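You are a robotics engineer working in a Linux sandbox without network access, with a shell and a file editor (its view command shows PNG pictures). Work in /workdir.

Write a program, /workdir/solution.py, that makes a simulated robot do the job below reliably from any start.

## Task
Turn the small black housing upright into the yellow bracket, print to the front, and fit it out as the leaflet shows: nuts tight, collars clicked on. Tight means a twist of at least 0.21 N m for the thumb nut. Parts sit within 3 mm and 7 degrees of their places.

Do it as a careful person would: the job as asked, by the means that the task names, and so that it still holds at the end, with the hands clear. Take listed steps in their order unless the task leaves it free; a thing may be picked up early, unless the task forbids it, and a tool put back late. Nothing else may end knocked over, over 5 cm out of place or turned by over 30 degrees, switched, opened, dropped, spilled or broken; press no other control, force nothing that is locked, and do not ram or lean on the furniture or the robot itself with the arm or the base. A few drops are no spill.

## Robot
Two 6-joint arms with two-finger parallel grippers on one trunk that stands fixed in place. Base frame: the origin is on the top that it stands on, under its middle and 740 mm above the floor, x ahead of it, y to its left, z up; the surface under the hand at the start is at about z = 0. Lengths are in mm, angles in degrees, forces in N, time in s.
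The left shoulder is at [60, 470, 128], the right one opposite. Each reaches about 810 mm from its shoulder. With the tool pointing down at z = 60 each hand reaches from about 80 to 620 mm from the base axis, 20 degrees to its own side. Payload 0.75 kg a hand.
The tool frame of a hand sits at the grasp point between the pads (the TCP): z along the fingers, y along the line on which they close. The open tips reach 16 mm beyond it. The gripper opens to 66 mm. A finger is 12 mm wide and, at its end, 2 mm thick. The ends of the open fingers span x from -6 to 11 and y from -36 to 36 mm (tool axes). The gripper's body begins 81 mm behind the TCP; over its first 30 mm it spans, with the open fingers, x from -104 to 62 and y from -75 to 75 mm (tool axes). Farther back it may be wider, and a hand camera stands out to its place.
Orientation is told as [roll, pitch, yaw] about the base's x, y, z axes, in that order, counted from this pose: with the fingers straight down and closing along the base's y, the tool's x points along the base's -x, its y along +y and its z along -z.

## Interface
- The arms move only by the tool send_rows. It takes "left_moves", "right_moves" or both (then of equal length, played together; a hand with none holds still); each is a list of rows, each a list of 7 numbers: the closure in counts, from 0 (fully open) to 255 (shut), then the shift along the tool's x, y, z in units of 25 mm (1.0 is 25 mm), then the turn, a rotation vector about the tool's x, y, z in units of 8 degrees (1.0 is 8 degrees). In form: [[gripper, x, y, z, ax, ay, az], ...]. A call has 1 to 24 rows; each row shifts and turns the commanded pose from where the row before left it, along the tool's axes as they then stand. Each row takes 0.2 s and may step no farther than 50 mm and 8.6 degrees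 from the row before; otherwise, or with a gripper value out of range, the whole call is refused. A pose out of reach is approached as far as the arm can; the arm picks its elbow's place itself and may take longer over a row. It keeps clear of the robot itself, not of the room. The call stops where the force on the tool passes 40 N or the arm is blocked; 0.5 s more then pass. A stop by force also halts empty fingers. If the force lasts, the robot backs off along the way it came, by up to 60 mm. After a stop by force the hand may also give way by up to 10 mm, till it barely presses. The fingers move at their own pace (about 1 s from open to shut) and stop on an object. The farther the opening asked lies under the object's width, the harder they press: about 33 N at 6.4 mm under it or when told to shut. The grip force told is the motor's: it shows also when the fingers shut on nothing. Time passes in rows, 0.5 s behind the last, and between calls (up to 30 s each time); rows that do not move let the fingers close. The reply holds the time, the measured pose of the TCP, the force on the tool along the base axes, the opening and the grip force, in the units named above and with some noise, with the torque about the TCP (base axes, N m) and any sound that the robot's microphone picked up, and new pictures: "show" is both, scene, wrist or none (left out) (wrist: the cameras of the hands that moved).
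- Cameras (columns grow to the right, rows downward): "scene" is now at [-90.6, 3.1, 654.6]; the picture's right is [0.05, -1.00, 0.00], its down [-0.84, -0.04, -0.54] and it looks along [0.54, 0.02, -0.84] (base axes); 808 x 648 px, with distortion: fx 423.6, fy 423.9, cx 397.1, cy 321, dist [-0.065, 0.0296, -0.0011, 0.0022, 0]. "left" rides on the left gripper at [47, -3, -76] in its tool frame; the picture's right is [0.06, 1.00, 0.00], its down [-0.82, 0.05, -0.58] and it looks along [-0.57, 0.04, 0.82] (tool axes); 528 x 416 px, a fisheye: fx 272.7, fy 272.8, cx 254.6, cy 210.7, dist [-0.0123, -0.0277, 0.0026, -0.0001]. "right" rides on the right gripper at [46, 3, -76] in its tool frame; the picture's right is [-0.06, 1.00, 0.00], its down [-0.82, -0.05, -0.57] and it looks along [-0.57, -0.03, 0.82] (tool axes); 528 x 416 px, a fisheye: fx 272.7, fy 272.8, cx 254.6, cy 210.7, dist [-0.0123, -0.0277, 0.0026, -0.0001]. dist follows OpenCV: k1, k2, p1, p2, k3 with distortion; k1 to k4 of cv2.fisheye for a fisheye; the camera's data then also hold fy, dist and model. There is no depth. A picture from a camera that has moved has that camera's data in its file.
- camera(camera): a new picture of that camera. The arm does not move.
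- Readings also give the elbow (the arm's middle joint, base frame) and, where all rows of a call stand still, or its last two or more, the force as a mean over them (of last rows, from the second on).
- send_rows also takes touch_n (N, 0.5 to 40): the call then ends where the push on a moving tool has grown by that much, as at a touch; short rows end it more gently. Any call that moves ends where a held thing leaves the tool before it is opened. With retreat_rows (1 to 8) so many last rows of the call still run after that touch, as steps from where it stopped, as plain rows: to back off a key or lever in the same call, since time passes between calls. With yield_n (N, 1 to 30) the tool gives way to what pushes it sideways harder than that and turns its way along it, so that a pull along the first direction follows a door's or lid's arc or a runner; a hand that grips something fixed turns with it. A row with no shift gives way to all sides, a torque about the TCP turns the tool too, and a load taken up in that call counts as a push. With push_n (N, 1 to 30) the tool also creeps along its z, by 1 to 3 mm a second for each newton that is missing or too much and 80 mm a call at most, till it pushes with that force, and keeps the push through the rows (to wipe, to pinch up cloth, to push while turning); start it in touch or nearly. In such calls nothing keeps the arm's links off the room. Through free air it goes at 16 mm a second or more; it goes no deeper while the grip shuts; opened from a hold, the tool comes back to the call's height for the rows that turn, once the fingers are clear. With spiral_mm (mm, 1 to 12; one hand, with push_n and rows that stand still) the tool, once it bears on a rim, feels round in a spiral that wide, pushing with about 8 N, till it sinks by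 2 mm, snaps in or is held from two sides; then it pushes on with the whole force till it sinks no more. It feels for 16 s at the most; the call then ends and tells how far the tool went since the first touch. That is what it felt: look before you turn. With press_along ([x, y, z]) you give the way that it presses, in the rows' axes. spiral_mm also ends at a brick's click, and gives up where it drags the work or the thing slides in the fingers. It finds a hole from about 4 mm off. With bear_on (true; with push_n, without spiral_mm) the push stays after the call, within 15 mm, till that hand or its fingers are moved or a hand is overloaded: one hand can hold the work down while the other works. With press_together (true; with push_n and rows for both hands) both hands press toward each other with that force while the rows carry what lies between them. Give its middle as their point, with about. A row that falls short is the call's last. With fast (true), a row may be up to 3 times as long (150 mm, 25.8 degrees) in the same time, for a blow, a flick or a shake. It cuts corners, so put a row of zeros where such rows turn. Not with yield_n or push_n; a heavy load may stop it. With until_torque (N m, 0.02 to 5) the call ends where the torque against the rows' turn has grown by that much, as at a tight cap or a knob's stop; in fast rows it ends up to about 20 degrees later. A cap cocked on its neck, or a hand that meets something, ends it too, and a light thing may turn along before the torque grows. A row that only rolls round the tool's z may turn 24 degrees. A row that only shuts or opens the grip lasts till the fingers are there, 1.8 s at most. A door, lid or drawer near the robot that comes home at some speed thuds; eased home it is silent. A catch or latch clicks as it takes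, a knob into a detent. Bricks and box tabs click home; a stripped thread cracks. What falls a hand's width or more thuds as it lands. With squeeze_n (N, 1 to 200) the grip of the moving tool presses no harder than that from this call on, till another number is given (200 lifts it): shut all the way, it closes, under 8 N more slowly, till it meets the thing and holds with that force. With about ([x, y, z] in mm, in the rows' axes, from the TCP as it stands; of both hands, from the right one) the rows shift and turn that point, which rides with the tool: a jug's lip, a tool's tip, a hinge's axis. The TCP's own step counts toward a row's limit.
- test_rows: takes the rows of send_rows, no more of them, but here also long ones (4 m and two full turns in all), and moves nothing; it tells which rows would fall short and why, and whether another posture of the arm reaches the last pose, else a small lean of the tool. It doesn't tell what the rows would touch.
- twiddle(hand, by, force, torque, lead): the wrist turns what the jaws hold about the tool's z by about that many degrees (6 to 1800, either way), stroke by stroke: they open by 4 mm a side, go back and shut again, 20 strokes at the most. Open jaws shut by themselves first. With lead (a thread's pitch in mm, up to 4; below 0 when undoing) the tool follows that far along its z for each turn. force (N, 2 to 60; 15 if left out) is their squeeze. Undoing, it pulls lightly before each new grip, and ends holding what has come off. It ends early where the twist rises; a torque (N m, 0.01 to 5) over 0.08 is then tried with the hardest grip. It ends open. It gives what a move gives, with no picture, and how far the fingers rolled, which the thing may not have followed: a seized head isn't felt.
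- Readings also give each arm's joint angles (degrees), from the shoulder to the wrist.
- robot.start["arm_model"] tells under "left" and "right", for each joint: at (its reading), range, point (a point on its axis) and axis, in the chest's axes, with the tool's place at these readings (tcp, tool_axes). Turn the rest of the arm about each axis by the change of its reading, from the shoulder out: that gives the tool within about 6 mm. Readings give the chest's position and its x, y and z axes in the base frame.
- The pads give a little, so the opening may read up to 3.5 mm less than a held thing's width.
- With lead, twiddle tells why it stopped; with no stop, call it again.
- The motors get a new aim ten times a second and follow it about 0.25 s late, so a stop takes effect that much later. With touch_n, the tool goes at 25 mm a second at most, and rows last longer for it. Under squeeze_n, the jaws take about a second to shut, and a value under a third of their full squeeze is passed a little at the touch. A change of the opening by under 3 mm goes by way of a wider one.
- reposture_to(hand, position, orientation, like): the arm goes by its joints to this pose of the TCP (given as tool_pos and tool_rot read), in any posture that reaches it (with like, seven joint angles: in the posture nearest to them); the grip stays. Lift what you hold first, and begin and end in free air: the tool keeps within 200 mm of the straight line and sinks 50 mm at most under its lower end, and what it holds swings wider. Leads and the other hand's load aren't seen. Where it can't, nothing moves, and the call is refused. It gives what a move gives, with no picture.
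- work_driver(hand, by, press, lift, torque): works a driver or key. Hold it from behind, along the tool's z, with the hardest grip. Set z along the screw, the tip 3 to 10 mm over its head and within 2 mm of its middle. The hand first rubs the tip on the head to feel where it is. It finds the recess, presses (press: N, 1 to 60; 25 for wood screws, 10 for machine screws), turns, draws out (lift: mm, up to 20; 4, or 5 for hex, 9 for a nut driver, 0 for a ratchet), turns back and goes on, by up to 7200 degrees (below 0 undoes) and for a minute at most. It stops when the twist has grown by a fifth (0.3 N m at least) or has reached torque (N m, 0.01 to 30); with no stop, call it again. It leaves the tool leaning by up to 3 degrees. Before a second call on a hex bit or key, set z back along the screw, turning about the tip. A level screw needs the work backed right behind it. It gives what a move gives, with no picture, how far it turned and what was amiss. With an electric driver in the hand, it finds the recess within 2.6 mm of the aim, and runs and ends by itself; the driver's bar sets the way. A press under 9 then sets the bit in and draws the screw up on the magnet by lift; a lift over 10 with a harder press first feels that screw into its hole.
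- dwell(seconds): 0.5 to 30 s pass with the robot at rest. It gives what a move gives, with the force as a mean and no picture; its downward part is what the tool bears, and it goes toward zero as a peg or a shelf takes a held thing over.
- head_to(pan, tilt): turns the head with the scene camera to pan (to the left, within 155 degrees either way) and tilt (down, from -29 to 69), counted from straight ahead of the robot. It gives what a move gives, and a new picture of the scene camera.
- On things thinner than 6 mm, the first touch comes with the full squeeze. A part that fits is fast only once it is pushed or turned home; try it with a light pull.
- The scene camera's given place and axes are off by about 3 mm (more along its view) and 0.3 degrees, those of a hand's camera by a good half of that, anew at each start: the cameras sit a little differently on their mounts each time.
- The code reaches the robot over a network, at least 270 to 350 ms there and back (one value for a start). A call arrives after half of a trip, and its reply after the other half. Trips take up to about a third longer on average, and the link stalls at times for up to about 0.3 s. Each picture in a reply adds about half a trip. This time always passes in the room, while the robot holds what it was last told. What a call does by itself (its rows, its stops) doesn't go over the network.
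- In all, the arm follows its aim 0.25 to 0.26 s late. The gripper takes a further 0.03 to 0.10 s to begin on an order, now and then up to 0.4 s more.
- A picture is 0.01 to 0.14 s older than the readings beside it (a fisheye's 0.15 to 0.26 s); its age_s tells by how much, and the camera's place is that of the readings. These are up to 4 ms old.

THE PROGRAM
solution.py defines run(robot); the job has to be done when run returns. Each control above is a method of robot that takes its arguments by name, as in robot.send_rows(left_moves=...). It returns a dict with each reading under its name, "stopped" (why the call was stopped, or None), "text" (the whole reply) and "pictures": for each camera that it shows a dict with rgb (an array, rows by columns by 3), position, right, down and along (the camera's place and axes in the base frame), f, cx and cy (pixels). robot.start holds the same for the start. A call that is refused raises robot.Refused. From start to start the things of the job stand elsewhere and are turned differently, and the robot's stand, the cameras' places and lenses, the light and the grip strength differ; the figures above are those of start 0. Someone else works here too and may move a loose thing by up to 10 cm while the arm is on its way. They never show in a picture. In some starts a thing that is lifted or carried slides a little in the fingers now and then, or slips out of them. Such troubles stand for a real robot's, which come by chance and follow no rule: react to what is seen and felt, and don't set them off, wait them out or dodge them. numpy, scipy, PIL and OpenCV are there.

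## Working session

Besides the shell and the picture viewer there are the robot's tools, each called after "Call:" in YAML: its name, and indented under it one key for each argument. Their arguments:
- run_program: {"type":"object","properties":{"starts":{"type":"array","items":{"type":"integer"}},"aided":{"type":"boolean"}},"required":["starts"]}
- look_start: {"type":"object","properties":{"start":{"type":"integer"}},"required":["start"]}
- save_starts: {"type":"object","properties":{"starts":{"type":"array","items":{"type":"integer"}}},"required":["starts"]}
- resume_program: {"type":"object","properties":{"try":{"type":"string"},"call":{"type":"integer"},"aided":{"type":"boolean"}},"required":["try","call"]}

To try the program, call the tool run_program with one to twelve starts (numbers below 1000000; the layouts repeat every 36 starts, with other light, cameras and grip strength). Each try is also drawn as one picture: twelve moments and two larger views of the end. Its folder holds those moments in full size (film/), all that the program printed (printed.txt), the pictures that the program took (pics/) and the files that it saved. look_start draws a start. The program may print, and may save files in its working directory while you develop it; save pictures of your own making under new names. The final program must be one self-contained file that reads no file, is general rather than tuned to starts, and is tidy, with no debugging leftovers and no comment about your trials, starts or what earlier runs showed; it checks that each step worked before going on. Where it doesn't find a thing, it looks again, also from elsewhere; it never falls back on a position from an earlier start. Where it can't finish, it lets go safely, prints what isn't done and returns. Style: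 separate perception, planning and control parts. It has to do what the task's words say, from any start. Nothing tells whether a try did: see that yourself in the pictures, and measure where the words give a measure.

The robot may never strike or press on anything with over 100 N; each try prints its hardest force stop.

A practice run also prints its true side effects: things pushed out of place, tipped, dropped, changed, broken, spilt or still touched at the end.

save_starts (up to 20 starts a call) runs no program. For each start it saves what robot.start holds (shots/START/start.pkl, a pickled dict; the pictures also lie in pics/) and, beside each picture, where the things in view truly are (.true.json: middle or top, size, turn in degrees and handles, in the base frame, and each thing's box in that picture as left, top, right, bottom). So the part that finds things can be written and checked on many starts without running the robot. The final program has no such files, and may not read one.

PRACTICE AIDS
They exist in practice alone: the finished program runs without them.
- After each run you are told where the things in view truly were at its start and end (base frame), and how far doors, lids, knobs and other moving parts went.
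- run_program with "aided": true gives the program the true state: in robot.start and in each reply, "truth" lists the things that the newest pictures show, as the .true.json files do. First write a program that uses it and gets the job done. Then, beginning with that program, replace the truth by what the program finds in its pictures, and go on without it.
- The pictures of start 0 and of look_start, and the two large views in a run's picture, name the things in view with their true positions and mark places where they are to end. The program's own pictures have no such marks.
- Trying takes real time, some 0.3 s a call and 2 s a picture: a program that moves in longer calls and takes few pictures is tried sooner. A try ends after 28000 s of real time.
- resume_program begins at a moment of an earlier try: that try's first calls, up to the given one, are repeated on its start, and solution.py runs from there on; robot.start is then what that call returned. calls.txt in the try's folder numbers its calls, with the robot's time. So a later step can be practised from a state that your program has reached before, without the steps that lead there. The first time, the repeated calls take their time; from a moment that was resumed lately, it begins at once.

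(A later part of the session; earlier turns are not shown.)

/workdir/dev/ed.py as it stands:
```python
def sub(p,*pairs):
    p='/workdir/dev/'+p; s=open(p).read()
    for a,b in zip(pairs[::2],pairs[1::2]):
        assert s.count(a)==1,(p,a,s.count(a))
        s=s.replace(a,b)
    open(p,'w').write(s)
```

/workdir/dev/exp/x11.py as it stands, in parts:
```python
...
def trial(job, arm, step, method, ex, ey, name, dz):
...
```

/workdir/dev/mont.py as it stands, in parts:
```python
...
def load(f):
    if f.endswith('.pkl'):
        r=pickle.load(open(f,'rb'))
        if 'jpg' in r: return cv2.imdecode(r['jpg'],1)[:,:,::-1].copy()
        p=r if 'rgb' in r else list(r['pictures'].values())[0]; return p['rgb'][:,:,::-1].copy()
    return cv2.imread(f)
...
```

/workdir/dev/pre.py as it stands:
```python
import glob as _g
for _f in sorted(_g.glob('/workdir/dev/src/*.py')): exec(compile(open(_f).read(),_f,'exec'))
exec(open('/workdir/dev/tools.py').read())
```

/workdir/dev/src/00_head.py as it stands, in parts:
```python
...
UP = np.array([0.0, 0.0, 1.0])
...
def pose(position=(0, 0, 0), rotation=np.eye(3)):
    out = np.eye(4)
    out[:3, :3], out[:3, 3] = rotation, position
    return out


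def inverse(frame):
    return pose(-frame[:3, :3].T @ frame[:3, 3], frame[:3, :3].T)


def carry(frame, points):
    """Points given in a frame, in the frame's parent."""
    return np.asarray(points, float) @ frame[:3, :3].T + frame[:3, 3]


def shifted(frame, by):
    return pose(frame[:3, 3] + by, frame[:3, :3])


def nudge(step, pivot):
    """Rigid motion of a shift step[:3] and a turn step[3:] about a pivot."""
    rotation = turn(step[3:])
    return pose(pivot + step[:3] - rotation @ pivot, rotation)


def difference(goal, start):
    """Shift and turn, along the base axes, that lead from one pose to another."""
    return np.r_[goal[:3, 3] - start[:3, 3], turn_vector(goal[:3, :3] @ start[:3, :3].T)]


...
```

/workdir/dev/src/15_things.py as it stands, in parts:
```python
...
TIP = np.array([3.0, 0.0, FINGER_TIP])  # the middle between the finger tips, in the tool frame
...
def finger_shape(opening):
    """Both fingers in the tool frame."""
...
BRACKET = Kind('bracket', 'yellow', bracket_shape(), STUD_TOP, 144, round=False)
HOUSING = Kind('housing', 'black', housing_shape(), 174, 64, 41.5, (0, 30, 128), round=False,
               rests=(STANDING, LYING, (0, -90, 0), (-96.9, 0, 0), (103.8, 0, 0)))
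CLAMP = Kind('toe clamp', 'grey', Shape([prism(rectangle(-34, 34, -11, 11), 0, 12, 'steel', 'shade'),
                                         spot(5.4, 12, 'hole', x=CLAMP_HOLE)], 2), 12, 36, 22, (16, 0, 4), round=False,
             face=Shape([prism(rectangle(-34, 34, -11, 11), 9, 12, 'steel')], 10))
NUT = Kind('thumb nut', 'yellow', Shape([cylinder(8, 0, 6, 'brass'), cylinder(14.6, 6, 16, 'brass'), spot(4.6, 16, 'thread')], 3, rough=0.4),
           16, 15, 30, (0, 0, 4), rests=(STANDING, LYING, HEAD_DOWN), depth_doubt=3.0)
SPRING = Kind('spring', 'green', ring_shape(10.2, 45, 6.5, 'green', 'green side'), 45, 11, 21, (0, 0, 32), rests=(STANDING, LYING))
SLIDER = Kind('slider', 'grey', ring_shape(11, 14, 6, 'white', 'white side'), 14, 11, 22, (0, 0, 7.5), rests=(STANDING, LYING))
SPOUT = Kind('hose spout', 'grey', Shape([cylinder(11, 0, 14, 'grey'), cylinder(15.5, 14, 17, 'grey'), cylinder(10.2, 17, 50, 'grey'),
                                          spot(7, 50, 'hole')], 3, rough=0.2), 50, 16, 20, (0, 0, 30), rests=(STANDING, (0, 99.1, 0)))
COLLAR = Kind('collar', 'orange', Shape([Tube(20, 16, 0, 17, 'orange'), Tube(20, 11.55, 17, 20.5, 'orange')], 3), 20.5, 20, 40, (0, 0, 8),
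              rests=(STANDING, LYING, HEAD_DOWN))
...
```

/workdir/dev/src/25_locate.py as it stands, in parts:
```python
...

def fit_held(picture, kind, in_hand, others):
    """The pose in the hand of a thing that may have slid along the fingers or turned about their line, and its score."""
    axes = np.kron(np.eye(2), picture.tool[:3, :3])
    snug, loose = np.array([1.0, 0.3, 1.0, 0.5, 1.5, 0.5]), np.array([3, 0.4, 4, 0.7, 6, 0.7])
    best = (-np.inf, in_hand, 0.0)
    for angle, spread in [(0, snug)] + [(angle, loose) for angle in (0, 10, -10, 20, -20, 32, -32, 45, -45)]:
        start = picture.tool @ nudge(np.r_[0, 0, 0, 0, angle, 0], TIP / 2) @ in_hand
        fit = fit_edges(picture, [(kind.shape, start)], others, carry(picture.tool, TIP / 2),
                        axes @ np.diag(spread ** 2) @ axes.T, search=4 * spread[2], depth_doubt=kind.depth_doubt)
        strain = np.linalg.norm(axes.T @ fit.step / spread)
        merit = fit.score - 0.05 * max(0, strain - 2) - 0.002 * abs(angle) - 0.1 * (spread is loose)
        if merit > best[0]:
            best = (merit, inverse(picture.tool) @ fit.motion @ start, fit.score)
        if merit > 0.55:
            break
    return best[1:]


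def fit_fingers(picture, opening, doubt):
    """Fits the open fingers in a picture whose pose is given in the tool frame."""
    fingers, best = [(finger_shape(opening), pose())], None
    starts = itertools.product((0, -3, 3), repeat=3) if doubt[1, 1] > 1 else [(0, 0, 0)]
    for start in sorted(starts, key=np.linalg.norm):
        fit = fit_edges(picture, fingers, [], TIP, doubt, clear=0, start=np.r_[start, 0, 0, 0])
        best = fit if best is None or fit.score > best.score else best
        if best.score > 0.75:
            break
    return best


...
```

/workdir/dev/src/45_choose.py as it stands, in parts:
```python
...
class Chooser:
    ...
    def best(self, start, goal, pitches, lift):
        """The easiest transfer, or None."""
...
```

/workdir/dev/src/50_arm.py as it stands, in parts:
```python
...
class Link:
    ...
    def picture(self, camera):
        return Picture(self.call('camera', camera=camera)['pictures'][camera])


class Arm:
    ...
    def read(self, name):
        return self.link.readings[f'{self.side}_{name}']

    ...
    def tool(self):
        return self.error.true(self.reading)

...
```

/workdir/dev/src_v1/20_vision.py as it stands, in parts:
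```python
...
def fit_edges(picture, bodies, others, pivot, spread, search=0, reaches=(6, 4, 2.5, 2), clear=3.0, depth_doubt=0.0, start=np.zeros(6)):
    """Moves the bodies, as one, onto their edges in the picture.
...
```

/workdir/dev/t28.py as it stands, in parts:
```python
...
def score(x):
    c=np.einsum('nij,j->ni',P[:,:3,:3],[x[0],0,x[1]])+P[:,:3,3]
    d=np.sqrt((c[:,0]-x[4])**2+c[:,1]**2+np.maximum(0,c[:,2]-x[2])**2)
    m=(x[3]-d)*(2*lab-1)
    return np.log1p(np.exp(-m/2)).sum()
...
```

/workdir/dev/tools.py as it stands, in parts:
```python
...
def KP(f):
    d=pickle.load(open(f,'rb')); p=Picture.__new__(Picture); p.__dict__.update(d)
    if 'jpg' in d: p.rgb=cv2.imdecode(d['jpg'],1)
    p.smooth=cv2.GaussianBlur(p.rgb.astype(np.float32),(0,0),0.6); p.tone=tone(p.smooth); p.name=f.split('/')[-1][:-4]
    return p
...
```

View /workdir/dev/v.jpg

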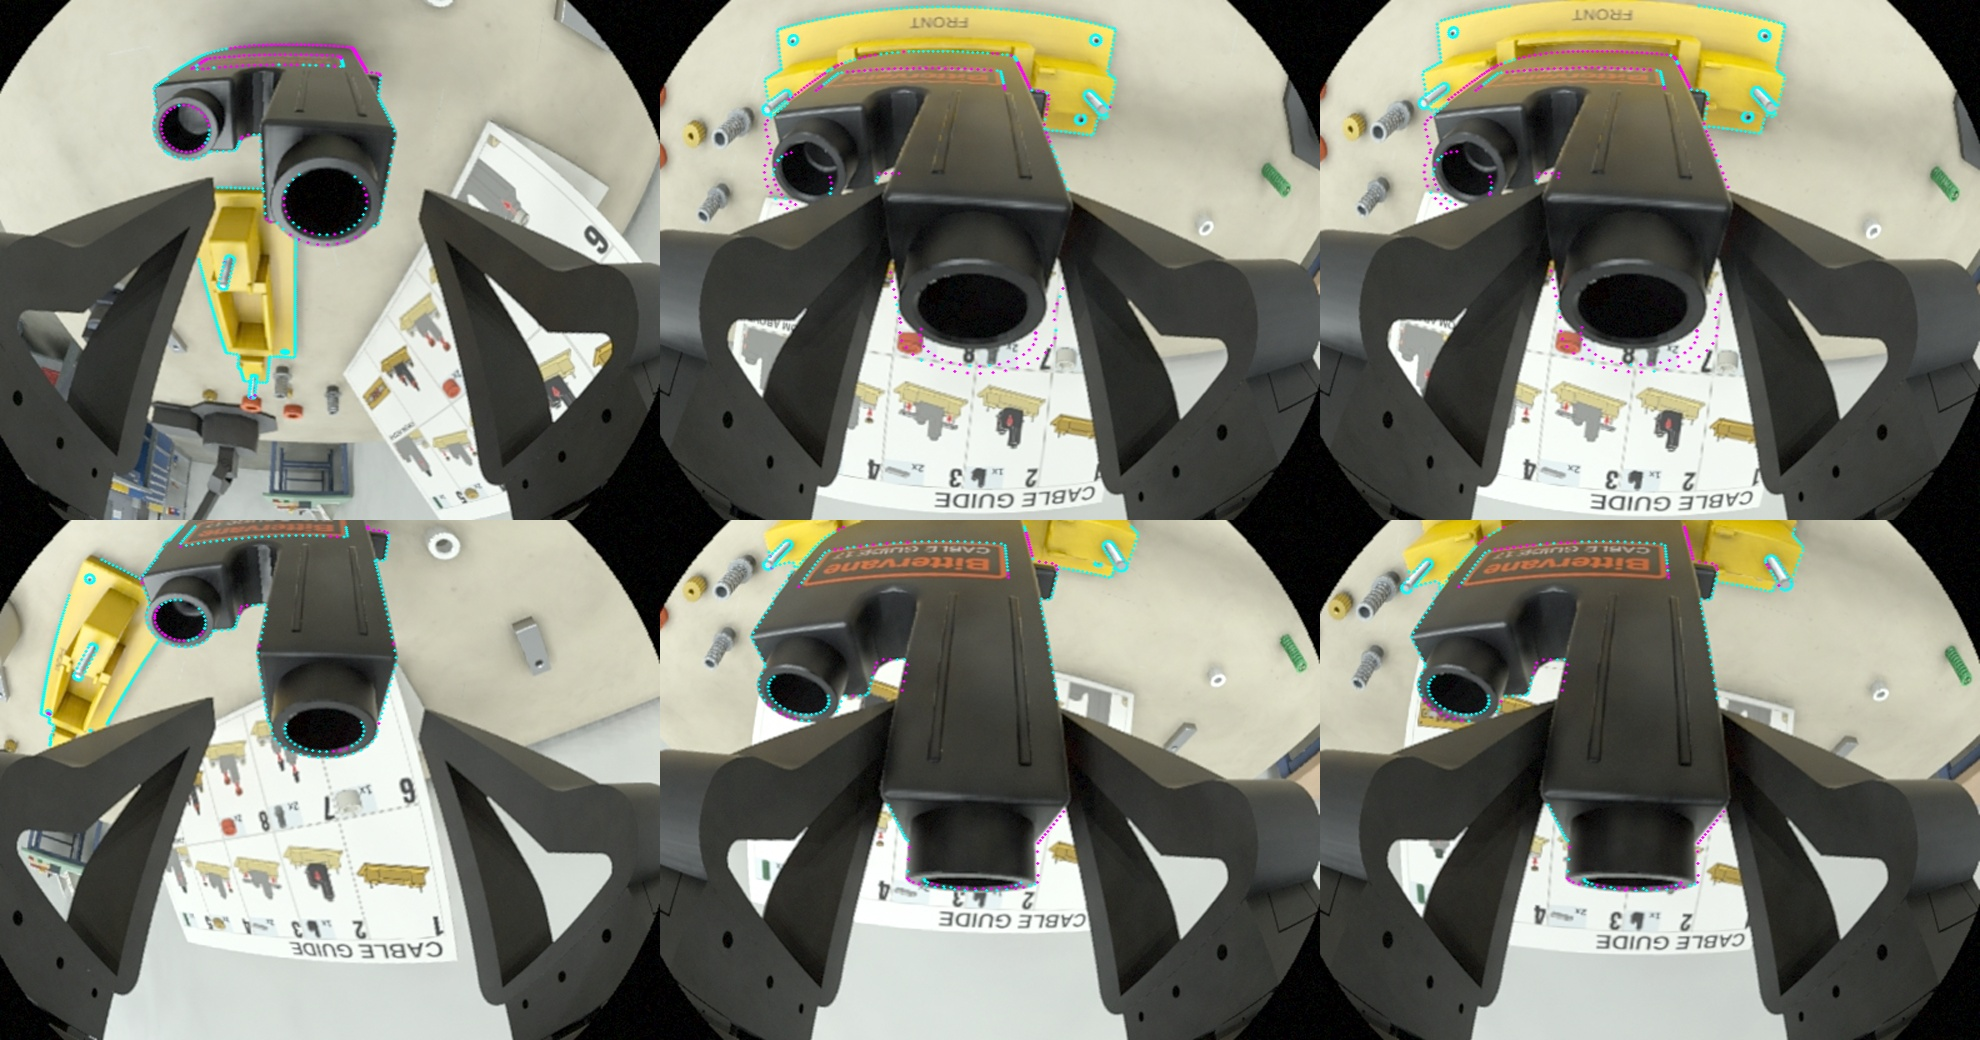

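```bash
cd /workdir/dev; ls /workdir/runs/; for r in 020 021 024; do ls /workdir/runs/$r*/k*load*.pkl | wc -l; done; python3 - <<'E'
exec(open('pre.py').read())
import collections
c=collections.Counter()
for f in sorted(glob.glob('/workdir/runs/0*/k*load*.pkl')):
    d=pickle.load(open(f,'rb')); c[(f.split('/')[3][:3],d.get('kind'),'gripped' in d,'fitted' in d)]+=1
print(c)
E
```

```text
002_start1
004_start0
005_start24
006_start28
006_start3
006_start34
007_start0
008_start0
008_start11
008_start13
008_start2
008_start5
008_start8
009_start0
010_start0
011_start0
012_start0
013_start0
014_start0
015_start0
016_start0
016_start2
017_start0
018_start0
018_start11
018_start13
018_start2
018_start5
018_start8
019_start0
020_start0
020_start11
020_start13
020_start2
020_start5
020_start8
021_start10
021_start13
021_start16
021_start19
021_start3
021_start5
022_start0
024_start36
024_start40
024_start57
024_start62
66
102
54
Counter({('021', 'housing', False, False): 27, ('024', 'housing', True, True): 27, ('024', 'toe clamp', True, True): 27, ('020', 'toe clamp', False, False): 22, ('017', 'slider', False, False): 18, ('020', 'housing', False, False): 18, ('020', 'thumb nut', False, False): 17, ('021', 'toe clamp', False, False): 17, ('021', 'hose spout', False, False): 15, ('021', 'collar', False, False): 15, ('021', 'thumb nut', False, False): 10, ('018', 'housing', False, False): 9, ('021', 'spring', False, False): 9, ('021', 'slider', False, False): 9, ('011', 'housing', False, False): 4, ('011', 'toe clamp', False, False): 3, ('012', 'toe clamp', False, False): 3, ('015', 'toe clamp', False, False): 3, ('015', 'spring', False, False): 3, ('015', 'slider', False, False): 3, ('015', 'hose spout', False, False): 3, ('020', 'spring', False, False): 3, ('020', 'slider', False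, False): 3, ('020', 'hose spout', False, False): 3, ('012', 'thumb nut', False, False): 2, ('013', 'thumb nut', False, False): 2})
```

```bash
cd /workdir/dev; python3 - <<'E'
from ed import sub
sub('src/25_locate.py',"""    for angle, spread in [(0, snug)] + [(angle, loose) for angle in (0, 10, -10, 20, -20, 32, -32, 45, -45)]:
        start = picture.tool @ nudge(np.r_[0, 0, 0, 0, angle, 0], TIP / 2) @ in_hand
""","""    slips = sorted(itertools.product((0, 5, 10, 15), (0, 10, -10, 20, -20, 32, -32, 45, -45)), key=lambda slip: 2 * slip[0] + abs(slip[1]))
    for (slide, angle), spread in [((0, 0), snug)] + [(slip, loose) for slip in slips]:
        start = shifted(picture.tool @ nudge(np.r_[0, 0, 0, 0, angle, 0], TIP / 2) @ in_hand, -slide * UP)
""","""0.002 * abs(angle) - 0.1 * (spread is loose)""","""0.002 * (2 * slide + abs(angle)) - 0.1 * (spread is loose)""",
"        if merit > 0.55:","        if best[0] > 0.6:")
E
cat > t39.py <<'E'
exec(open('pre.py').read())
def log(*a): pass
KINDS={k.name:k for k in (HOUSING,CLAMP,NUT,SPRING,SLIDER,SPOUT,COLLAR)}
import collections
rng=np.random.default_rng(0)
files=sorted(glob.glob('/workdir/runs/02[014]*/k*load*.pkl'))
byk=collections.defaultdict(list)
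for f in files:
    byk[pickle.load(open(f,'rb'))['kind']].append(f)
for kn,fs in byk.items():
    if len(sys.argv)>1 and not any(a in kn for a in sys.argv[1:]): continue
    kind=KINDS[kn]
    for f in fs[::max(1,len(fs)//9)]+([x for x in fs if '024_start40/k0098' in x or '024_start40/k0102' in x]):
        p=KP(f); others=[(finger_shape(p.w),p.tool),(BRACKET.shape,p.B)]
        if kn not in('housing','toe clamp','thumb nut'): others.append((HOUSING.shape,p.B@pose(12*UP)))
        ih=inverse(p.tool)@p.thing; t=time.time()
        a,s=fit_held(p,kind,ih,others); out=[f"{kn:10} {f.split('/')[3]} {p.name[:5]} {s:.2f} {np.round(carry(a,kind.grip)-carry(ih,kind.grip),1)} {time.time()-t:.1f}s |"]
        for sl in (3,6,10):
            b,s2=fit_held(p,kind,inverse(p.tool)@shifted(p.tool@a,sl*UP),others)
            d=difference(p.tool@b@pose(kind.middle),p.tool@a@pose(kind.middle)); out.append(f'{s2:.2f} xy{np.hypot(*d[:2]):.1f} z{d[2]:.1f} r{np.linalg.norm(d[3:]):.1f};')
        print(*out,flush=True)
E
(python3 t39.py housing clamp nut > /tmp/a.txt &  python3 t39.py spring slider spout collar > /tmp/b.txt; wait); cat /tmp/a.txt /tmp/b.txt
```

```text
housing    020_start0 k0040 0.72 [ 0.1 -0.1 -0.2] 0.2s | 0.72 xy0.5 z0.2 r0.3; 0.77 xy0.4 z0.0 r0.4; 0.77 xy0.4 z0.0 r0.4;
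housing    020_start2 k0066 0.65 [-0.1 -0.2 -0.1] 0.2s | 0.73 xy0.3 z-0.2 r0.3; 0.73 xy0.2 z-0.0 r0.3; 0.72 xy0.3 z-0.1 r0.3;
housing    020_start8 k0062 0.68 [-0.  -0.1 -0.1] 0.2s | 0.69 xy0.0 z0.0 r0.1; 0.68 xy0.1 z0.2 r0.0; 0.69 xy0.1 z0.1 r0.0;
housing    021_start13 k0058 0.64 [-0.  -0.1 -0.5] 0.3s | 0.73 xy0.1 z0.3 r0.4; 0.71 xy0.3 z0.5 r0.4; 0.72 xy0.2 z0.4 r0.4;
housing    021_start19 k0043 0.63 [ 0.  -0.1 -0.3] 0.2s | 0.60 xy0.8 z1.8 r0.2; 0.66 xy0.2 z0.4 r0.3; 0.65 xy0.3 z0.6 r0.4;
housing    021_start3 k0077 0.54 [-0.2 -0.2 -0.2] 8.0s | 0.53 xy0.4 z-0.3 r0.6; 0.54 xy0.2 z-0.2 r0.6; 0.53 xy0.3 z-0.2 r0.6;
housing    024_start36 k0078 0.55 [ 0.1 -0.2 -0.3] 8.3s | 0.43 xy1.0 z2.5 r1.2; 0.52 xy0.7 z1.1 r2.3; 0.53 xy0.7 z1.1 r2.4;
housing    024_start40 k0214 0.70 [-0.5 -0.3  0.5] 0.3s | 0.69 xy0.6 z-0.9 r0.2; 0.69 xy0.5 z-0.7 r0.2; 0.69 xy0.5 z-0.8 r0.2;
housing    024_start57 k0068 0.38 [ 0.2  0.1 -0.4] 8.3s | 0.32 xy1.9 z2.2 r1.3; 0.39 xy1.6 z0.5 r1.4; 0.35 xy2.1 z3.4 r1.6;
housing    024_start40 k0098 0.72 [ 1.4 -0.6  6.4] 8.1s | 0.72 xy0.1 z0.1 r0.1; 0.72 xy0.2 z0.2 r0.1; 0.73 xy0.1 z0.2 r0.1;
housing    024_start40 k0102 0.55 [ 1.  -0.4  6.3] 8.3s | 0.62 xy0.3 z-0.4 r0.3; 0.61 xy0.2 z-0.2 r0.3; 0.61 xy0.2 z-0.3 r0.3;
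toe clamp  020_start13 k0089 0.93 [ 0.1  0.1 -0.9] 0.1s | 0.93 xy1.0 z1.9 r0.5; 0.93 xy1.7 z3.4 r0.8; 0.93 xy0.9 z1.9 r0.5;
toe clamp  020_start2 k0128 0.78 [ 0.1 -0.  -0.3] 0.1s | 0.79 xy1.1 z0.6 r0.2; 0.78 xy0.7 z0.4 r0.1; 0.78 xy0.7 z0.3 r0.1;
toe clamp  020_start5 k0132 0.73 [-0.1 -0.1 -0.4] 0.1s | 0.72 xy1.2 z1.0 r0.1; 0.71 xy0.7 z0.6 r0.0; 0.71 xy0.7 z0.6 r0.0;
toe clamp  020_start8 k0152 0.88 [ 0.4 -0.1 -0.4] 0.1s | 0.82 xy0.6 z1.9 r1.1; 0.88 xy1.0 z3.4 r2.1; 0.87 xy0.6 z1.9 r1.8;
toe clamp  021_start16 k0101 0.76 [ 0.2  0.1 -0.7] 0.1s | 0.79 xy0.8 z1.9 r1.0; 0.68 xy1.5 z3.9 r1.2; 0.78 xy0.8 z1.6 r1.3;
toe clamp  021_start19 k0155 0.83 [ 0.2  0.  -0.3] 0.1s | 0.84 xy0.7 z1.6 r0.5; 0.84 xy0.4 z-0.2 r3.5; 0.85 xy0.4 z-0.3 r3.5;
toe clamp  024_start36 k0130 0.82 [-0.  -0.   0.1] 0.1s | 0.82 xy0.7 z0.5 r0.1; 0.82 xy0.0 z0.0 r0.1; 0.82 xy0.0 z-0.0 r0.1;
toe clamp  024_start40 k0341 0.81 [ 0.3  0.1 -0.6] 0.1s | 0.75 xy1.1 z1.8 r0.5; 0.81 xy1.0 z1.3 r0.2; 0.81 xy1.1 z1.6 r0.2;
toe clamp  024_start57 k0104 0.80 [ 0.   0.  -0.1] 0.1s | 0.83 xy1.0 z1.3 r0.1; 0.80 xy0.4 z0.5 r0.1; 0.81 xy0.5 z0.7 r0.1;
toe clamp  024_start62 k0106 0.82 [ 0.4  0.  -0.5] 0.1s | 0.88 xy0.8 z1.9 r0.9; 0.77 xy1.5 z3.6 r1.9; 0.87 xy0.8 z1.9 r0.7;
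thumb nut  020_start2 k0155 0.70 [ 0.2 -0.   0.2] 0.1s | 0.63 xy1.5 z2.2 r0.6; 0.69 xy0.4 z0.2 r7.9; 0.67 xy0.3 z1.5 r7.8;
thumb nut  020_start5 k0151 0.36 [-0.8 -0.1 -0.4] 2.6s | 0.34 xy0.7 z2.5 r1.0; 0.54 xy3.3 z6.3 r7.8; 0.54 xy3.6 z7.2 r4.6;
thumb nut  020_start5 k0233 0.21 [-0.9 -0.  -0.4] 3.2s | 0.26 xy0.7 z2.8 r0.2; 0.45 xy3.0 z6.8 r16.1; 0.38 xy3.0 z7.5 r12.0;
thumb nut  020_start5 k0263 0.81 [-0.4 -0.  -0.2] 0.1s | 0.73 xy1.4 z1.6 r0.5; 0.77 xy2.5 z2.0 r3.7; 0.77 xy2.4 z1.9 r3.8;
thumb nut  020_start8 k0183 0.54 [ 0.4 -0.2  0. ] 3.4s | 0.53 xy0.9 z2.2 r0.4; 0.57 xy3.2 z3.8 r9.9; 0.50 xy1.2 z2.7 r0.2;
thumb nut  020_start8 k0261 0.83 [-2.8  0.   2.9] 2.0s | 0.86 xy0.9 z0.5 r0.8; 0.85 xy2.6 z1.2 r1.5; 0.87 xy2.3 z1.1 r1.4;
thumb nut  021_start13 k0167 0.60 [-0.   0.3  0.1] 3.3s | 0.62 xy0.9 z2.5 r0.1; 0.67 xy2.3 z4.3 r4.0; 0.71 xy1.9 z3.2 r3.2;
thumb nut  021_start13 k0296 0.86 [-0.1  0.  -0. ] 0.2s | 0.86 xy1.4 z1.7 r0.2; 0.81 xy1.5 z1.6 r0.4; 0.79 xy2.2 z2.4 r0.5;
thumb nut  021_start19 k0208 0.54 [-0. -0. -0.] 3.4s | 0.69 xy1.7 z3.1 r2.4; 0.66 xy2.2 z4.0 r3.4; 0.65 xy2.0 z3.5 r1.7;
spring     020_start5 k0362 0.68 [-0.1 -0.   0.1] 0.1s | 0.70 xy1.0 z1.2 r0.6; 0.70 xy0.3 z0.4 r0.7; 0.68 xy0.9 z-1.7 r6.0;
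spring     020_start5 k0366 0.63 [-0.  0.  0.] 0.2s | 0.64 xy1.0 z1.3 r0.5; 0.67 xy0.1 z-0.7 r4.4; 0.67 xy0.1 z-0.8 r4.5;
spring     020_start5 k0382 0.68 [-0.   0.  -0.1] 0.1s | 0.77 xy1.4 z1.4 r0.3; 0.73 xy1.9 z1.2 r2.0; 0.74 xy1.6 z1.0 r1.8;
spring     021_start10 k0096 0.58 [ 0.  0. -0.] 5.4s | 0.62 xy1.1 z2.1 r1.4; 0.64 xy1.4 z2.7 r1.8; 0.64 xy1.8 z3.4 r2.1;
spring     021_start10 k0100 0.56 [-0.1 -0.   0.2] 5.6s | 0.56 xy1.0 z2.1 r1.5; 0.55 xy1.2 z2.4 r1.9; 0.56 xy1.5 z2.9 r2.0;
spring     021_start10 k0114 0.60 [ 0.1 -0.  -0.1] 6.0s | 0.59 xy1.1 z2.0 r0.1; 0.63 xy1.3 z1.6 r1.2; 0.63 xy1.2 z1.4 r1.0;
spring     021_start3 k0096 0.68 [-0.2  0.   0.3] 0.2s | 0.68 xy0.8 z1.0 r0.3; 0.65 xy0.6 z-0.7 r1.1; 0.64 xy0.7 z-0.8 r1.1;
spring     021_start3 k0100 0.61 [-0.3  0.   0.3] 0.1s | 0.61 xy0.8 z1.0 r0.3; 0.62 xy1.8 z-1.9 r2.4; 0.56 xy0.9 z-1.0 r1.3;
spring     021_start3 k0112 0.59 [-0.  0.  0.] 4.6s | 0.60 xy1.3 z1.0 r0.2; 0.62 xy1.1 z0.7 r0.8; 0.62 xy0.2 z1.0 r3.5;
spring     021_start5 k0093 0.70 [ 0.3 -0.  -0.5] 0.1s | 0.72 xy1.0 z2.0 r0.2; 0.71 xy0.8 z1.5 r0.2; 0.73 xy1.0 z1.9 r0.2;
spring     021_start5 k0097 0.65 [ 0.1 -0.  -0.2] 0.2s | 0.67 xy0.8 z1.8 r0.2; 0.66 xy0.4 z0.8 r0.1; 0.66 xy0.5 z1.2 r0.1;
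spring     021_start5 k0108 0.70 [ 0.2 -0.1 -0.5] 0.1s | 0.70 xy1.3 z1.9 r0.5; 0.71 xy2.5 z2.5 r2.4; 0.69 xy3.1 z3.2 r3.0;
slider     020_start5 k0401 0.58 [-0.1 -0.1  0. ] 5.0s | 0.59 xy0.1 z-0.2 r0.1; 0.50 xy1.6 z5.2 r0.9; 0.57 xy0.0 z0.0 r0.2;
slider     020_start5 k0405 0.62 [-0.  0.  0.] 0.1s | 0.53 xy0.8 z2.6 r0.5; 0.64 xy0.1 z0.2 r0.2; 0.65 xy0.3 z0.7 r1.1;
slider     020_start5 k0416 0.74 [-0.1 -0.   0.1] 0.1s | 0.75 xy1.0 z1.8 r0.3; 0.74 xy0.2 z-0.2 r0.4; 0.75 xy0.7 z-0.9 r1.0;
slider     021_start10 k0133 0.48 [ 0.1  0.  -0.1] 4.6s | 0.48 xy0.9 z2.1 r0.4; 0.54 xy1.9 z3.9 r7.2; 0.54 xy2.0 z4.1 r7.9;
slider     021_start10 k0137 0.58 [-0.1  0.   0.1] 5.3s | 0.55 xy0.7 z3.2 r1.0; 0.49 xy1.6 z5.2 r0.2; 0.60 xy0.0 z-0.0 r0.3;
slider     021_start10 k0147 0.80 [-0. -0.  0.] 0.1s | 0.79 xy0.9 z1.8 r0.6; 0.81 xy0.6 z0.9 r1.3; 0.79 xy1.1 z1.6 r2.2;
slider     021_start3 k0131 0.57 [-0.1 -0.   0.3] 4.3s | 0.60 xy0.2 z0.3 r3.6; 0.57 xy0.8 z1.1 r5.8; 0.59 xy0.2 z0.3 r3.8;
slider     021_start3 k0135 0.66 [-0.1 -0.   0.2] 0.1s | 0.57 xy0.9 z1.8 r0.8; 0.66 xy0.2 z-0.3 r0.2; 0.68 xy0.3 z-0.4 r0.2;
slider     021_start3 k0146 0.75 [-0.1  0.   0.1] 0.1s | 0.77 xy1.2 z1.4 r0.3; 0.73 xy0.6 z0.7 r0.2; 0.75 xy0.4 z0.4 r0.2;
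slider     021_start5 k0127 0.57 [-0. -0.  0.] 5.5s | 0.49 xy0.8 z2.3 r0.5; 0.58 xy0.1 z0.3 r0.7; 0.58 xy0.1 z0.4 r0.6;
slider     021_start5 k0131 0.57 [-0.1 -0.   0.1] 4.2s | 0.59 xy0.2 z-0.4 r0.1; 0.59 xy0.2 z0.7 r1.1; 0.58 xy0.0 z-0.0 r0.3;
slider     021_start5 k0142 0.95 [-0.1 -0.   0.1] 0.1s | 0.95 xy1.0 z1.7 r0.9; 0.90 xy0.4 z0.6 r0.8; 0.97 xy1.4 z2.1 r2.7;
hose spout 020_start5 k0435 0.42 [-3.9 -0.2 -2.6] 6.3s | 0.45 xy0.3 z0.4 r0.3; 0.48 xy0.2 z0.1 r0.2; 0.45 xy0.4 z0.5 r0.3;
hose spout 020_start5 k0466 0.33 [-0.3  0.   0.1] 6.0s | 0.38 xy0.6 z-0.0 r4.5; 0.37 xy0.6 z0.1 r4.4; 0.46 xy5.4 z8.8 r45.0;
hose spout 021_start10 k0170 0.80 [-0.  0.  0.] 0.2s | 0.79 xy1.0 z1.4 r0.4; 0.80 xy0.5 z0.7 r0.2; 0.76 xy1.8 z2.1 r2.3;
hose spout 021_start10 k0200 0.95 [-0.3 -0.1  0.4] 0.2s | 0.92 xy0.1 z1.8 r0.3; 0.80 xy0.2 z5.7 r0.9; 0.65 xy0.4 z9.9 r1.6;
hose spout 021_start10 k0219 0.90 [-0.3 -0.   0.3] 0.2s | 0.93 xy0.1 z1.9 r0.1; 0.81 xy0.1 z5.9 r1.1; 0.70 xy0.1 z9.6 r1.0;
hose spout 021_start3 k0174 0.78 [ 0.1  0.1 -0.2] 0.2s | 0.75 xy0.9 z2.0 r0.3; 0.74 xy0.6 z1.3 r0.3; 0.74 xy0.6 z1.3 r0.3;
hose spout 021_start3 k0206 0.85 [ 0.  0. -0.] 0.2s | 0.84 xy0.1 z2.2 r0.2; 0.91 xy0.0 z5.5 r2.1; 0.68 xy0.5 z10.0 r2.7;
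hose spout 021_start3 k0242 0.86 [-0. -0. -0.] 0.2s | 0.86 xy0.1 z2.0 r0.1; 0.86 xy0.2 z0.7 r0.2; 0.86 xy0.2 z1.2 r0.3;
hose spout 021_start5 k0165 0.88 [-0.1 -0.   0.1] 0.2s | 0.87 xy0.9 z1.3 r0.3; 0.87 xy0.2 z0.3 r0.1; 0.85 xy1.0 z1.3 r1.9;
collar     021_start10 k0238 0.82 [-0.2 -0.1  0.3] 0.1s | 0.80 xy0.8 z0.9 r0.3; 0.81 xy0.1 z-0.1 r0.4; 0.82 xy0.1 z0.1 r0.4;
collar     021_start10 k0242 0.76 [-0.2 -0.1  0.3] 0.1s | 0.75 xy0.8 z1.0 r0.2; 0.74 xy0.1 z-0.2 r0.6; 0.74 xy0.1 z-0.2 r0.6;
collar     021_start10 k0274 0.36 [-0.1  0.1 -0.2] 3.1s | 0.47 xy3.2 z9.3 r32.9; 0.48 xy3.0 z9.0 r32.9; 0.47 xy3.1 z9.2 r32.8;
collar     021_start10 k0294 0.70 [0.5 0.  0.8] 0.1s | 0.67 xy0.2 z2.1 r1.3; 0.77 xy0.0 z0.2 r0.2; 0.72 xy0.0 z0.0 r0.1;
collar     021_start10 k0298 0.72 [0.6 0.1 0.8] 0.2s | 0.67 xy0.2 z2.1 r1.1; 0.75 xy0.0 z0.3 r0.2; 0.75 xy0.0 z0.1 r0.1;
collar     021_start10 k0329 0.62 [ 6.1 -0.4 -3.7] 4.8s | 0.69 xy0.3 z2.7 r0.8; 0.69 xy0.0 z0.3 r0.6; 0.69 xy0.0 z0.1 r0.5;
collar     021_start3 k0262 0.73 [-0.2 -0.2  0.3] 0.1s | 0.71 xy0.7 z0.9 r0.3; 0.77 xy0.2 z-0.2 r0.4; 0.76 xy0.0 z0.0 r0.4;
collar     021_start3 k0266 0.69 [-0.1 -0.1  0.2] 0.1s | 0.71 xy0.9 z1.2 r0.7; 0.74 xy0.0 z0.0 r1.1; 0.76 xy0.3 z0.4 r1.4;
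collar     021_start3 k0297 0.35 [ 1.   0.  -3.5] 3.7s | 0.36 xy1.2 z2.3 r1.7; 0.38 xy2.7 z3.8 r1.6; 0.44 xy2.7 z4.0 r2.3;
collar     021_start3 k0317 0.80 [ 0.1 -0.1 -0.1] 0.1s | 0.67 xy0.1 z2.4 r0.2; 0.88 xy0.6 z-0.1 r4.8; 0.88 xy0.6 z0.4 r4.6;
collar     021_start3 k0320 0.72 [ 0.1  0.  -0.1] 0.1s | 0.71 xy0.6 z2.1 r0.7; 0.86 xy0.3 z0.4 r3.4; 0.84 xy0.0 z1.1 r3.4;
collar     021_start3 k0324 0.60 [ 0.  -0.1 -0.1] 0.1s | 0.83 xy1.2 z-1.0 r8.1; 0.75 xy0.8 z-0.3 r6.0; 0.75 xy0.5 z0.3 r4.5;
collar     021_start3 k0377 0.67 [ 0.  -0.1  0. ] 0.1s | 0.64 xy0.7 z2.0 r0.8; 0.91 xy0.6 z0.2 r6.0; 0.86 xy0.4 z0.6 r5.9;
collar     021_start3 k0381 0.71 [ 0.2  0.  -0.3] 0.1s | 0.69 xy0.7 z2.3 r0.4; 0.83 xy0.6 z0.2 r4.9; 0.83 xy0.5 z0.6 r4.9;
collar     021_start3 k0440 0.34 [ 0.7 -0.3  0.3] 4.2s | 0.53 xy1.3 z7.5 r22.8; 0.52 xy1.2 z8.1 r22.4; 0.51 xy1.0 z9.2 r22.3;
```

```bash
cd /workdir/dev; python3 - <<'E'
s=open('src/25_locate.py').read()
a=s.index('def fit_held'); b=s.index('def fit_fingers')
s=s[:a]+'''def fit_held(picture, kind, in_hand, others):
    """The pose in the hand of a thing that may have slid down or turned about the fingers' line, and its score."""
    axes = np.kron(np.eye(2), picture.tool[:3, :3])
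    snug, turned = (axes @ np.diag(spread) ** 2 @ axes.T for spread in ([0.8, 0.3, 0.7, 0.5, 1.5, 0.5], [2, 0.4, 3, 0.7, 6, 0.7]))
    slid = snug + np.diag([0, 0, 2.5, 0, 0, 0]) ** 2
    trials = [(0.0, 0, 0, snug)] + [(0.02 + 0.004 * slide, slide, 0, slid) for slide in (3, 7, 11, 15)]
    trials += [(0.1 + 0.004 * slide + 0.002 * abs(angle), slide, angle, turned)
               for slide in (0, 8) for angle in (0, 10, -10, 20, -20, 32, -32, 45, -45)]
    best = (-np.inf, in_hand, 0.0)
    for oddness, slide, angle, doubt in trials:
        start = shifted(picture.tool @ nudge(np.r_[0, 0, 0, 0, angle, 0], TIP / 2) @ in_hand, -slide * UP)
        fit = fit_edges(picture, [(kind.shape, start)], others, carry(picture.tool, TIP / 2), doubt,
                        search=12 if doubt is turned else 5, depth_doubt=kind.depth_doubt)
        strain = np.sqrt(fit.step @ np.linalg.solve(doubt, fit.step))
        best = max(best, (fit.score - oddness - 0.04 * max(0, strain - 1), inverse(picture.tool) @ fit.motion @ start, fit.score),
                   key=lambda trial: trial[0])
        if best[0] > 0.6 and (doubt is not snug or strain < 1.5):
            break
    return best[1:]


'''+s[b:]
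open('src/25_locate.py','w').write(s)
E
sed -i 's/fs\[::max(1,len(fs)\/\/9)\]/fs[::max(1,len(fs)\/\/7)]/' t39.py
(python3 t39.py housing clamp nut > /tmp/a.txt &  python3 t39.py spring slider spout collar > /tmp/b.txt; wait); cat /tmp/a.txt /tmp/b.txt | cut -c1-3,11-
```

```text
hou 020_start0 k0040 0.71 [ 0.1 -0.1 -0.1] 0.2s | 0.75 xy0.1 z0.0 r0.1; 0.75 xy0.1 z0.0 r0.1; 0.75 xy0.1 z0.0 r0.1;
hou 020_start5 k0040 0.71 [ 0.1 -0.2 -0.1] 0.2s | 0.74 xy0.1 z0.0 r0.2; 0.72 xy0.2 z0.0 r0.2; 0.72 xy0.2 z0.0 r0.2;
hou 021_start10 k0061 0.68 [-0.2 -0.4 -0.1] 0.4s | 0.70 xy0.1 z0.0 r0.2; 0.69 xy0.1 z-0.1 r0.2; 0.69 xy0.1 z-0.1 r0.2;
hou 021_start16 k0082 0.61 [-0.3 -0.5 -0.2] 5.5s | 0.61 xy0.2 z0.2 r0.2; 0.62 xy0.3 z0.5 r0.2; 0.62 xy0.3 z0.5 r0.2;
hou 021_start3 k0077 0.55 [-0.2 -0.2 -0.1] 5.2s | 0.54 xy0.1 z0.1 r0.2; 0.53 xy0.1 z0.0 r0.2; 0.53 xy0.1 z0.0 r0.2;
hou 024_start40 k0079 0.66 [-0.1 -0.2 -0. ] 0.1s | 0.61 xy0.1 z0.6 r0.3; 0.64 xy0.1 z-0.1 r0.1; 0.64 xy0.1 z-0.1 r0.1;
hou 024_start40 k0293 0.79 [ 0.1 -0.1 -0.1] 0.2s | 0.79 xy0.1 z0.1 r0.0; 0.80 xy0.3 z0.2 r0.0; 0.80 xy0.3 z0.2 r0.0;
hou 024_start62 k0069 0.57 [ 0.5 -0.3 -0.2] 5.4s | 0.56 xy0.5 z0.3 r0.4; 0.57 xy0.5 z0.3 r0.4; 0.57 xy0.5 z0.3 r0.4;
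hou 024_start40 k0098 0.66 [ 1.2 -0.4  6.5] 5.8s | 0.72 xy0.1 z-0.0 r0.2; 0.71 xy0.1 z-0.1 r0.2; 0.71 xy0.1 z-0.1 r0.2;
hou 024_start40 k0102 0.52 [ 1.1 -0.2  6.5] 5.7s | 0.53 xy0.1 z-0.0 r0.2; 0.53 xy0.1 z-0.1 r0.2; 0.53 xy0.1 z-0.1 r0.2;
toe 020_start13 k0089 0.84 [ 0.1  0.  -0.3] 0.1s | 0.93 xy0.9 z2.1 r1.3; 0.93 xy0.5 z1.3 r1.2; 0.93 xy0.7 z1.7 r1.2;
toe 020_start5 k0088 0.28 [-0.8 -0.1 -0.3] 2.6s | 0.57 xy2.8 z1.6 r1.2; 0.42 xy3.7 z8.7 r3.0; 0.32 xy0.9 z10.7 r0.3;
toe 020_start8 k0120 0.80 [ 0.1  0.  -0.2] 0.1s | 0.78 xy0.2 z0.3 r0.1; 0.78 xy0.3 z0.6 r0.1; 0.78 xy0.6 z1.0 r0.2;
toe 021_start13 k0144 0.92 [ 0.1 -0.1  0. ] 0.1s | 0.92 xy0.2 z0.1 r1.2; 0.93 xy0.3 z0.5 r1.7; 0.91 xy0.5 z1.2 r2.0;
toe 021_start19 k0174 0.86 [ 0.2  0.  -0.2] 0.1s | 0.88 xy0.2 z2.2 r2.0; 0.86 xy0.2 z1.9 r1.7; 0.90 xy0.4 z2.6 r2.1;
toe 024_start36 k0165 0.83 [0.4 0.  0. ] 0.1s | 0.88 xy0.5 z1.8 r2.4; 0.85 xy0.2 z1.0 r1.2; 0.86 xy0.4 z1.7 r1.6;
toe 024_start40 k0424 0.90 [ 0.1 -0.  -0.2] 0.1s | 0.89 xy0.7 z2.2 r0.4; 0.88 xy0.2 z0.8 r0.4; 0.88 xy0.4 z1.3 r0.3;
toe 024_start62 k0106 0.82 [ 0.3 -0.  -0.3] 0.1s | 0.89 xy0.9 z2.2 r1.1; 0.83 xy0.5 z1.1 r0.3; 0.82 xy0.7 z1.5 r0.4;
thu 020_start2 k0155 0.71 [0.3 0.  0.1] 0.1s | 0.70 xy0.1 z-0.1 r0.0; 0.73 xy0.3 z0.6 r0.1; 0.73 xy0.3 z0.6 r0.1;
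thu 020_start5 k0151 0.28 [-0.2  0.1 -0.1] 2.4s | 0.33 xy0.3 z2.9 r0.1; 0.37 xy0.1 z2.3 r0.1; 0.37 xy0.1 z2.3 r0.1;
thu 020_start5 k0233 0.30 [ 1.2 -0.1 -1.4] 2.0s | 0.37 xy0.1 z3.0 r0.3; 0.34 xy1.1 z5.6 r0.4; 0.33 xy0.7 z4.2 r0.0;
thu 020_start5 k0263 0.82 [-0.3 -0.  -0.2] 0.1s | 0.82 xy0.0 z0.1 r0.8; 0.82 xy0.2 z0.3 r0.8; 0.82 xy0.2 z0.3 r0.8;
thu 020_start8 k0183 0.53 [ 0.3 -0.2  0.1] 2.2s | 0.52 xy0.1 z0.2 r0.1; 0.50 xy0.3 z1.0 r0.2; 0.50 xy0.3 z1.0 r0.2;
thu 020_start8 k0261 0.83 [-2.8  0.   2.9] 1.2s | 0.89 xy0.6 z0.6 r1.3; 0.85 xy0.0 z0.1 r0.2; 0.85 xy0.0 z0.1 r0.2;
thu 021_start13 k0167 0.62 [-0.   0.3  0. ] 0.1s | 0.60 xy1.0 z2.6 r0.1; 0.63 xy0.4 z0.9 r0.1; 0.63 xy0.4 z0.9 r0.1;
thu 021_start13 k0296 0.86 [-0.1  0.  -0. ] 0.1s | 0.86 xy0.0 z-0.0 r0.2; 0.86 xy0.3 z0.4 r0.1; 0.86 xy0.3 z0.4 r0.1;
thu 021_start19 k0208 0.52 [-0. -0. -0.] 2.4s | 0.54 xy0.8 z2.7 r0.2; 0.66 xy2.1 z3.9 r2.9; 0.55 xy0.4 z1.1 r0.1;
spr 020_start5 k0362 0.68 [-0. -0.  0.] 0.1s | 0.66 xy0.0 z-0.0 r0.0; 0.69 xy0.1 z0.1 r0.0; 0.69 xy0.1 z0.1 r0.0;
spr 020_start5 k0366 0.64 [-0.  0.  0.] 0.1s | 0.69 xy1.2 z1.8 r0.6; 0.65 xy0.2 z0.2 r0.0; 0.65 xy0.2 z0.2 r0.0;
spr 020_start5 k0382 0.67 [-0.   0.  -0.1] 0.1s | 0.75 xy1.5 z1.7 r0.1; 0.69 xy0.3 z0.2 r0.5; 0.69 xy0.3 z0.2 r0.5;
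spr 021_start10 k0096 0.58 [ 0.  0. -0.] 3.6s | 0.62 xy1.2 z2.3 r1.4; 0.57 xy0.4 z0.8 r0.7; 0.57 xy0.4 z0.8 r0.7;
spr 021_start10 k0100 0.56 [-0.1  0.   0.1] 3.2s | 0.53 xy0.1 z-0.3 r0.1; 0.56 xy0.2 z0.3 r0.2; 0.56 xy0.2 z0.3 r0.2;
spr 021_start10 k0114 0.60 [ 0.  -0.  -0.1] 0.1s | 0.61 xy1.2 z2.3 r0.3; 0.62 xy0.3 z0.6 r0.1; 0.62 xy0.3 z0.6 r0.1;
spr 021_start3 k0096 0.68 [-0.1  0.   0.1] 0.1s | 0.68 xy0.2 z-0.3 r0.5; 0.68 xy0.1 z-0.1 r0.5; 0.68 xy0.1 z-0.1 r0.5;
spr 021_start3 k0100 0.60 [-0.2  0.   0.1] 3.0s | 0.60 xy0.3 z-0.3 r0.6; 0.60 xy0.1 z-0.1 r0.5; 0.60 xy0.1 z-0.1 r0.5;
spr 021_start3 k0112 0.60 [-0.  0.  0.] 3.1s | 0.59 xy0.0 z-0.0 r0.2; 0.60 xy0.1 z-0.1 r0.2; 0.60 xy0.1 z-0.1 r0.2;
spr 021_start5 k0093 0.68 [ 0.2  0.  -0.3] 0.1s | 0.72 xy1.2 z2.2 r0.3; 0.72 xy0.6 z1.1 r0.2; 0.72 xy0.8 z1.6 r0.3;
spr 021_start5 k0097 0.65 [ 0.  -0.  -0.1] 0.1s | 0.66 xy0.1 z0.2 r0.1; 0.66 xy0.3 z0.6 r0.1; 0.66 xy0.3 z0.6 r0.1;
spr 021_start5 k0108 0.66 [ 0.1 -0.  -0.3] 0.1s | 0.70 xy1.4 z2.2 r0.3; 0.69 xy0.5 z0.9 r0.1; 0.69 xy0.8 z1.3 r0.1;
sli 020_start5 k0401 0.56 [-0. -0.  0.] 2.9s | 0.57 xy0.0 z0.0 r0.1; 0.56 xy0.2 z0.5 r0.2; 0.56 xy0.2 z0.5 r0.2;
sli 020_start5 k0405 0.61 [-0. -0.  0.] 0.1s | 0.62 xy0.0 z-0.0 r0.1; 0.64 xy0.1 z-0.1 r0.1; 0.64 xy0.1 z-0.1 r0.1;
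sli 020_start5 k0416 0.71 [-0.  -0.   0.1] 0.2s | 0.77 xy0.1 z-0.1 r0.1; 0.77 xy0.2 z0.3 r0.0; 0.79 xy0.5 z0.9 r0.1;
sli 021_start10 k0133 0.50 [ 0.   0.  -0.1] 2.9s | 0.48 xy0.1 z0.2 r0.0; 0.48 xy0.0 z0.0 r0.0; 0.48 xy0.0 z0.0 r0.0;
sli 021_start10 k0137 0.58 [-0.   0.   0.1] 2.9s | 0.58 xy0.1 z-0.1 r0.1; 0.61 xy0.2 z0.4 r0.1; 0.61 xy0.2 z0.4 r0.1;
sli 021_start10 k0147 0.80 [ 0. -0.  0.] 0.1s | 0.81 xy1.1 z2.1 r0.7; 0.80 xy0.2 z0.4 r0.3; 0.77 xy0.5 z0.9 r0.2;
sli 021_start3 k0131 0.56 [-0.1 -0.   0.2] 2.6s | 0.56 xy0.2 z-0.2 r0.4; 0.58 xy0.0 z-0.0 r0.3; 0.58 xy0.0 z-0.0 r0.3;
sli 021_start3 k0135 0.68 [-0.1 -0.   0.1] 0.1s | 0.68 xy0.1 z-0.2 r0.2; 0.68 xy0.1 z0.1 r0.1; 0.68 xy0.1 z0.1 r0.1;
sli 021_start3 k0146 0.74 [-0.1  0.   0. ] 0.1s | 0.72 xy0.0 z0.0 r0.1; 0.72 xy0.2 z0.4 r0.1; 0.72 xy0.2 z0.4 r0.1;
sli 021_start5 k0127 0.55 [-0. -0.  0.] 2.7s | 0.56 xy0.0 z0.1 r0.3; 0.58 xy0.2 z0.6 r0.5; 0.58 xy0.2 z0.6 r0.5;
sli 021_start5 k0131 0.57 [-0.  -0.   0.1] 2.8s | 0.56 xy0.1 z-0.2 r0.1; 0.59 xy0.1 z-0.3 r0.1; 0.59 xy0.1 z-0.3 r0.1;
sli 021_start5 k0142 0.95 [-0.  -0.   0.1] 0.1s | 0.95 xy1.3 z2.1 r1.1; 0.98 xy0.2 z0.3 r0.2; 0.93 xy0.4 z0.7 r0.2;
hos 020_start5 k0435 0.42 [-3.9 -0.2 -2.6] 4.2s | 0.45 xy0.1 z0.0 r0.1; 0.45 xy0.3 z0.4 r0.2; 0.45 xy0.3 z0.4 r0.2;
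hos 020_start5 k0466 0.34 [-0.1  0.   0. ] 3.9s | 0.33 xy0.2 z0.0 r0.2; 0.35 xy0.1 z-0.0 r0.3; 0.35 xy0.1 z-0.0 r0.3;
hos 021_start10 k0170 0.80 [-0.  0.  0.] 0.1s | 0.79 xy0.0 z-0.0 r0.0; 0.80 xy0.2 z0.4 r0.2; 0.80 xy0.2 z0.4 r0.2;
hos 021_start10 k0200 0.91 [-0.2 -0.1  0.2] 0.1s | 0.85 xy0.4 z3.3 r0.7; 0.77 xy0.2 z5.9 r0.8; 0.62 xy0.3 z10.0 r1.5;
hos 021_start10 k0219 0.93 [-0.2 -0.   0.2] 0.2s | 0.92 xy0.2 z2.6 r0.4; 0.78 xy0.0 z6.0 r0.9; 0.65 xy0.1 z9.9 r1.0;
hos 021_start3 k0174 0.78 [ 0.   0.1 -0.1] 0.2s | 0.79 xy0.1 z0.4 r0.2; 0.79 xy0.3 z0.9 r0.3; 0.76 xy0.6 z1.5 r0.3;
hos 021_start3 k0206 0.86 [ 0.  0. -0.] 0.2s | 0.75 xy0.1 z2.6 r0.5; 0.89 xy0.1 z5.7 r2.1; 0.89 xy0.1 z5.3 r2.1;
hos 021_start3 k0242 0.84 [-0.  0. -0.] 0.2s | 0.80 xy0.1 z2.5 r0.6; 0.83 xy0.1 z0.7 r0.2; 0.87 xy0.2 z1.5 r0.3;
hos 021_start5 k0165 0.88 [-0. -0.  0.] 0.2s | 0.87 xy0.1 z-0.1 r0.1; 0.87 xy0.1 z0.2 r0.0; 0.87 xy0.1 z0.2 r0.0;
col 021_start10 k0238 0.82 [-0.2 -0.1  0.2] 0.1s | 0.81 xy0.2 z-0.2 r0.3; 0.81 xy0.0 z-0.0 r0.3; 0.81 xy0.0 z-0.0 r0.3;
col 021_start10 k0274 0.41 [-0.   0.1 -0. ] 2.5s | 0.37 xy0.1 z-0.7 r0.0; 0.41 xy0.3 z0.5 r0.1; 0.41 xy0.3 z0.5 r0.1;
col 021_start10 k0298 0.77 [0.7 0.1 0.5] 0.1s | 0.69 xy0.2 z2.5 r1.4; 0.75 xy0.0 z0.0 r0.1; 0.70 xy0.1 z1.4 r0.7;
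col 021_start3 k0262 0.69 [-0.1 -0.2  0.2] 0.1s | 0.76 xy0.2 z-0.2 r0.3; 0.72 xy0.1 z-0.0 r0.3; 0.76 xy0.2 z0.2 r0.3;
col 021_start3 k0297 0.33 [ 1.7 -0.  -1.4] 3.4s | 0.36 xy0.9 z2.1 r0.4; 0.34 xy0.7 z5.4 r1.2; 0.32 xy0.3 z5.0 r1.2;
col 021_start3 k0320 0.70 [ 0.1  0.  -0.1] 0.2s | 0.69 xy0.7 z2.4 r0.6; 0.82 xy0.1 z0.8 r2.2; 0.75 xy0.5 z1.8 r1.3;
col 021_start3 k0377 0.71 [ 0.  -0.1  0. ] 0.1s | 0.72 xy0.1 z0.0 r1.2; 0.72 xy0.2 z0.7 r1.1; 0.73 xy0.5 z1.5 r1.0;
col 021_start3 k0440 0.37 [ 0.7 -0.3  0.3] 2.6s | 0.48 xy1.7 z1.8 r7.2; 0.39 xy0.1 z0.6 r0.3; 0.39 xy0.1 z0.6 r0.3;
```

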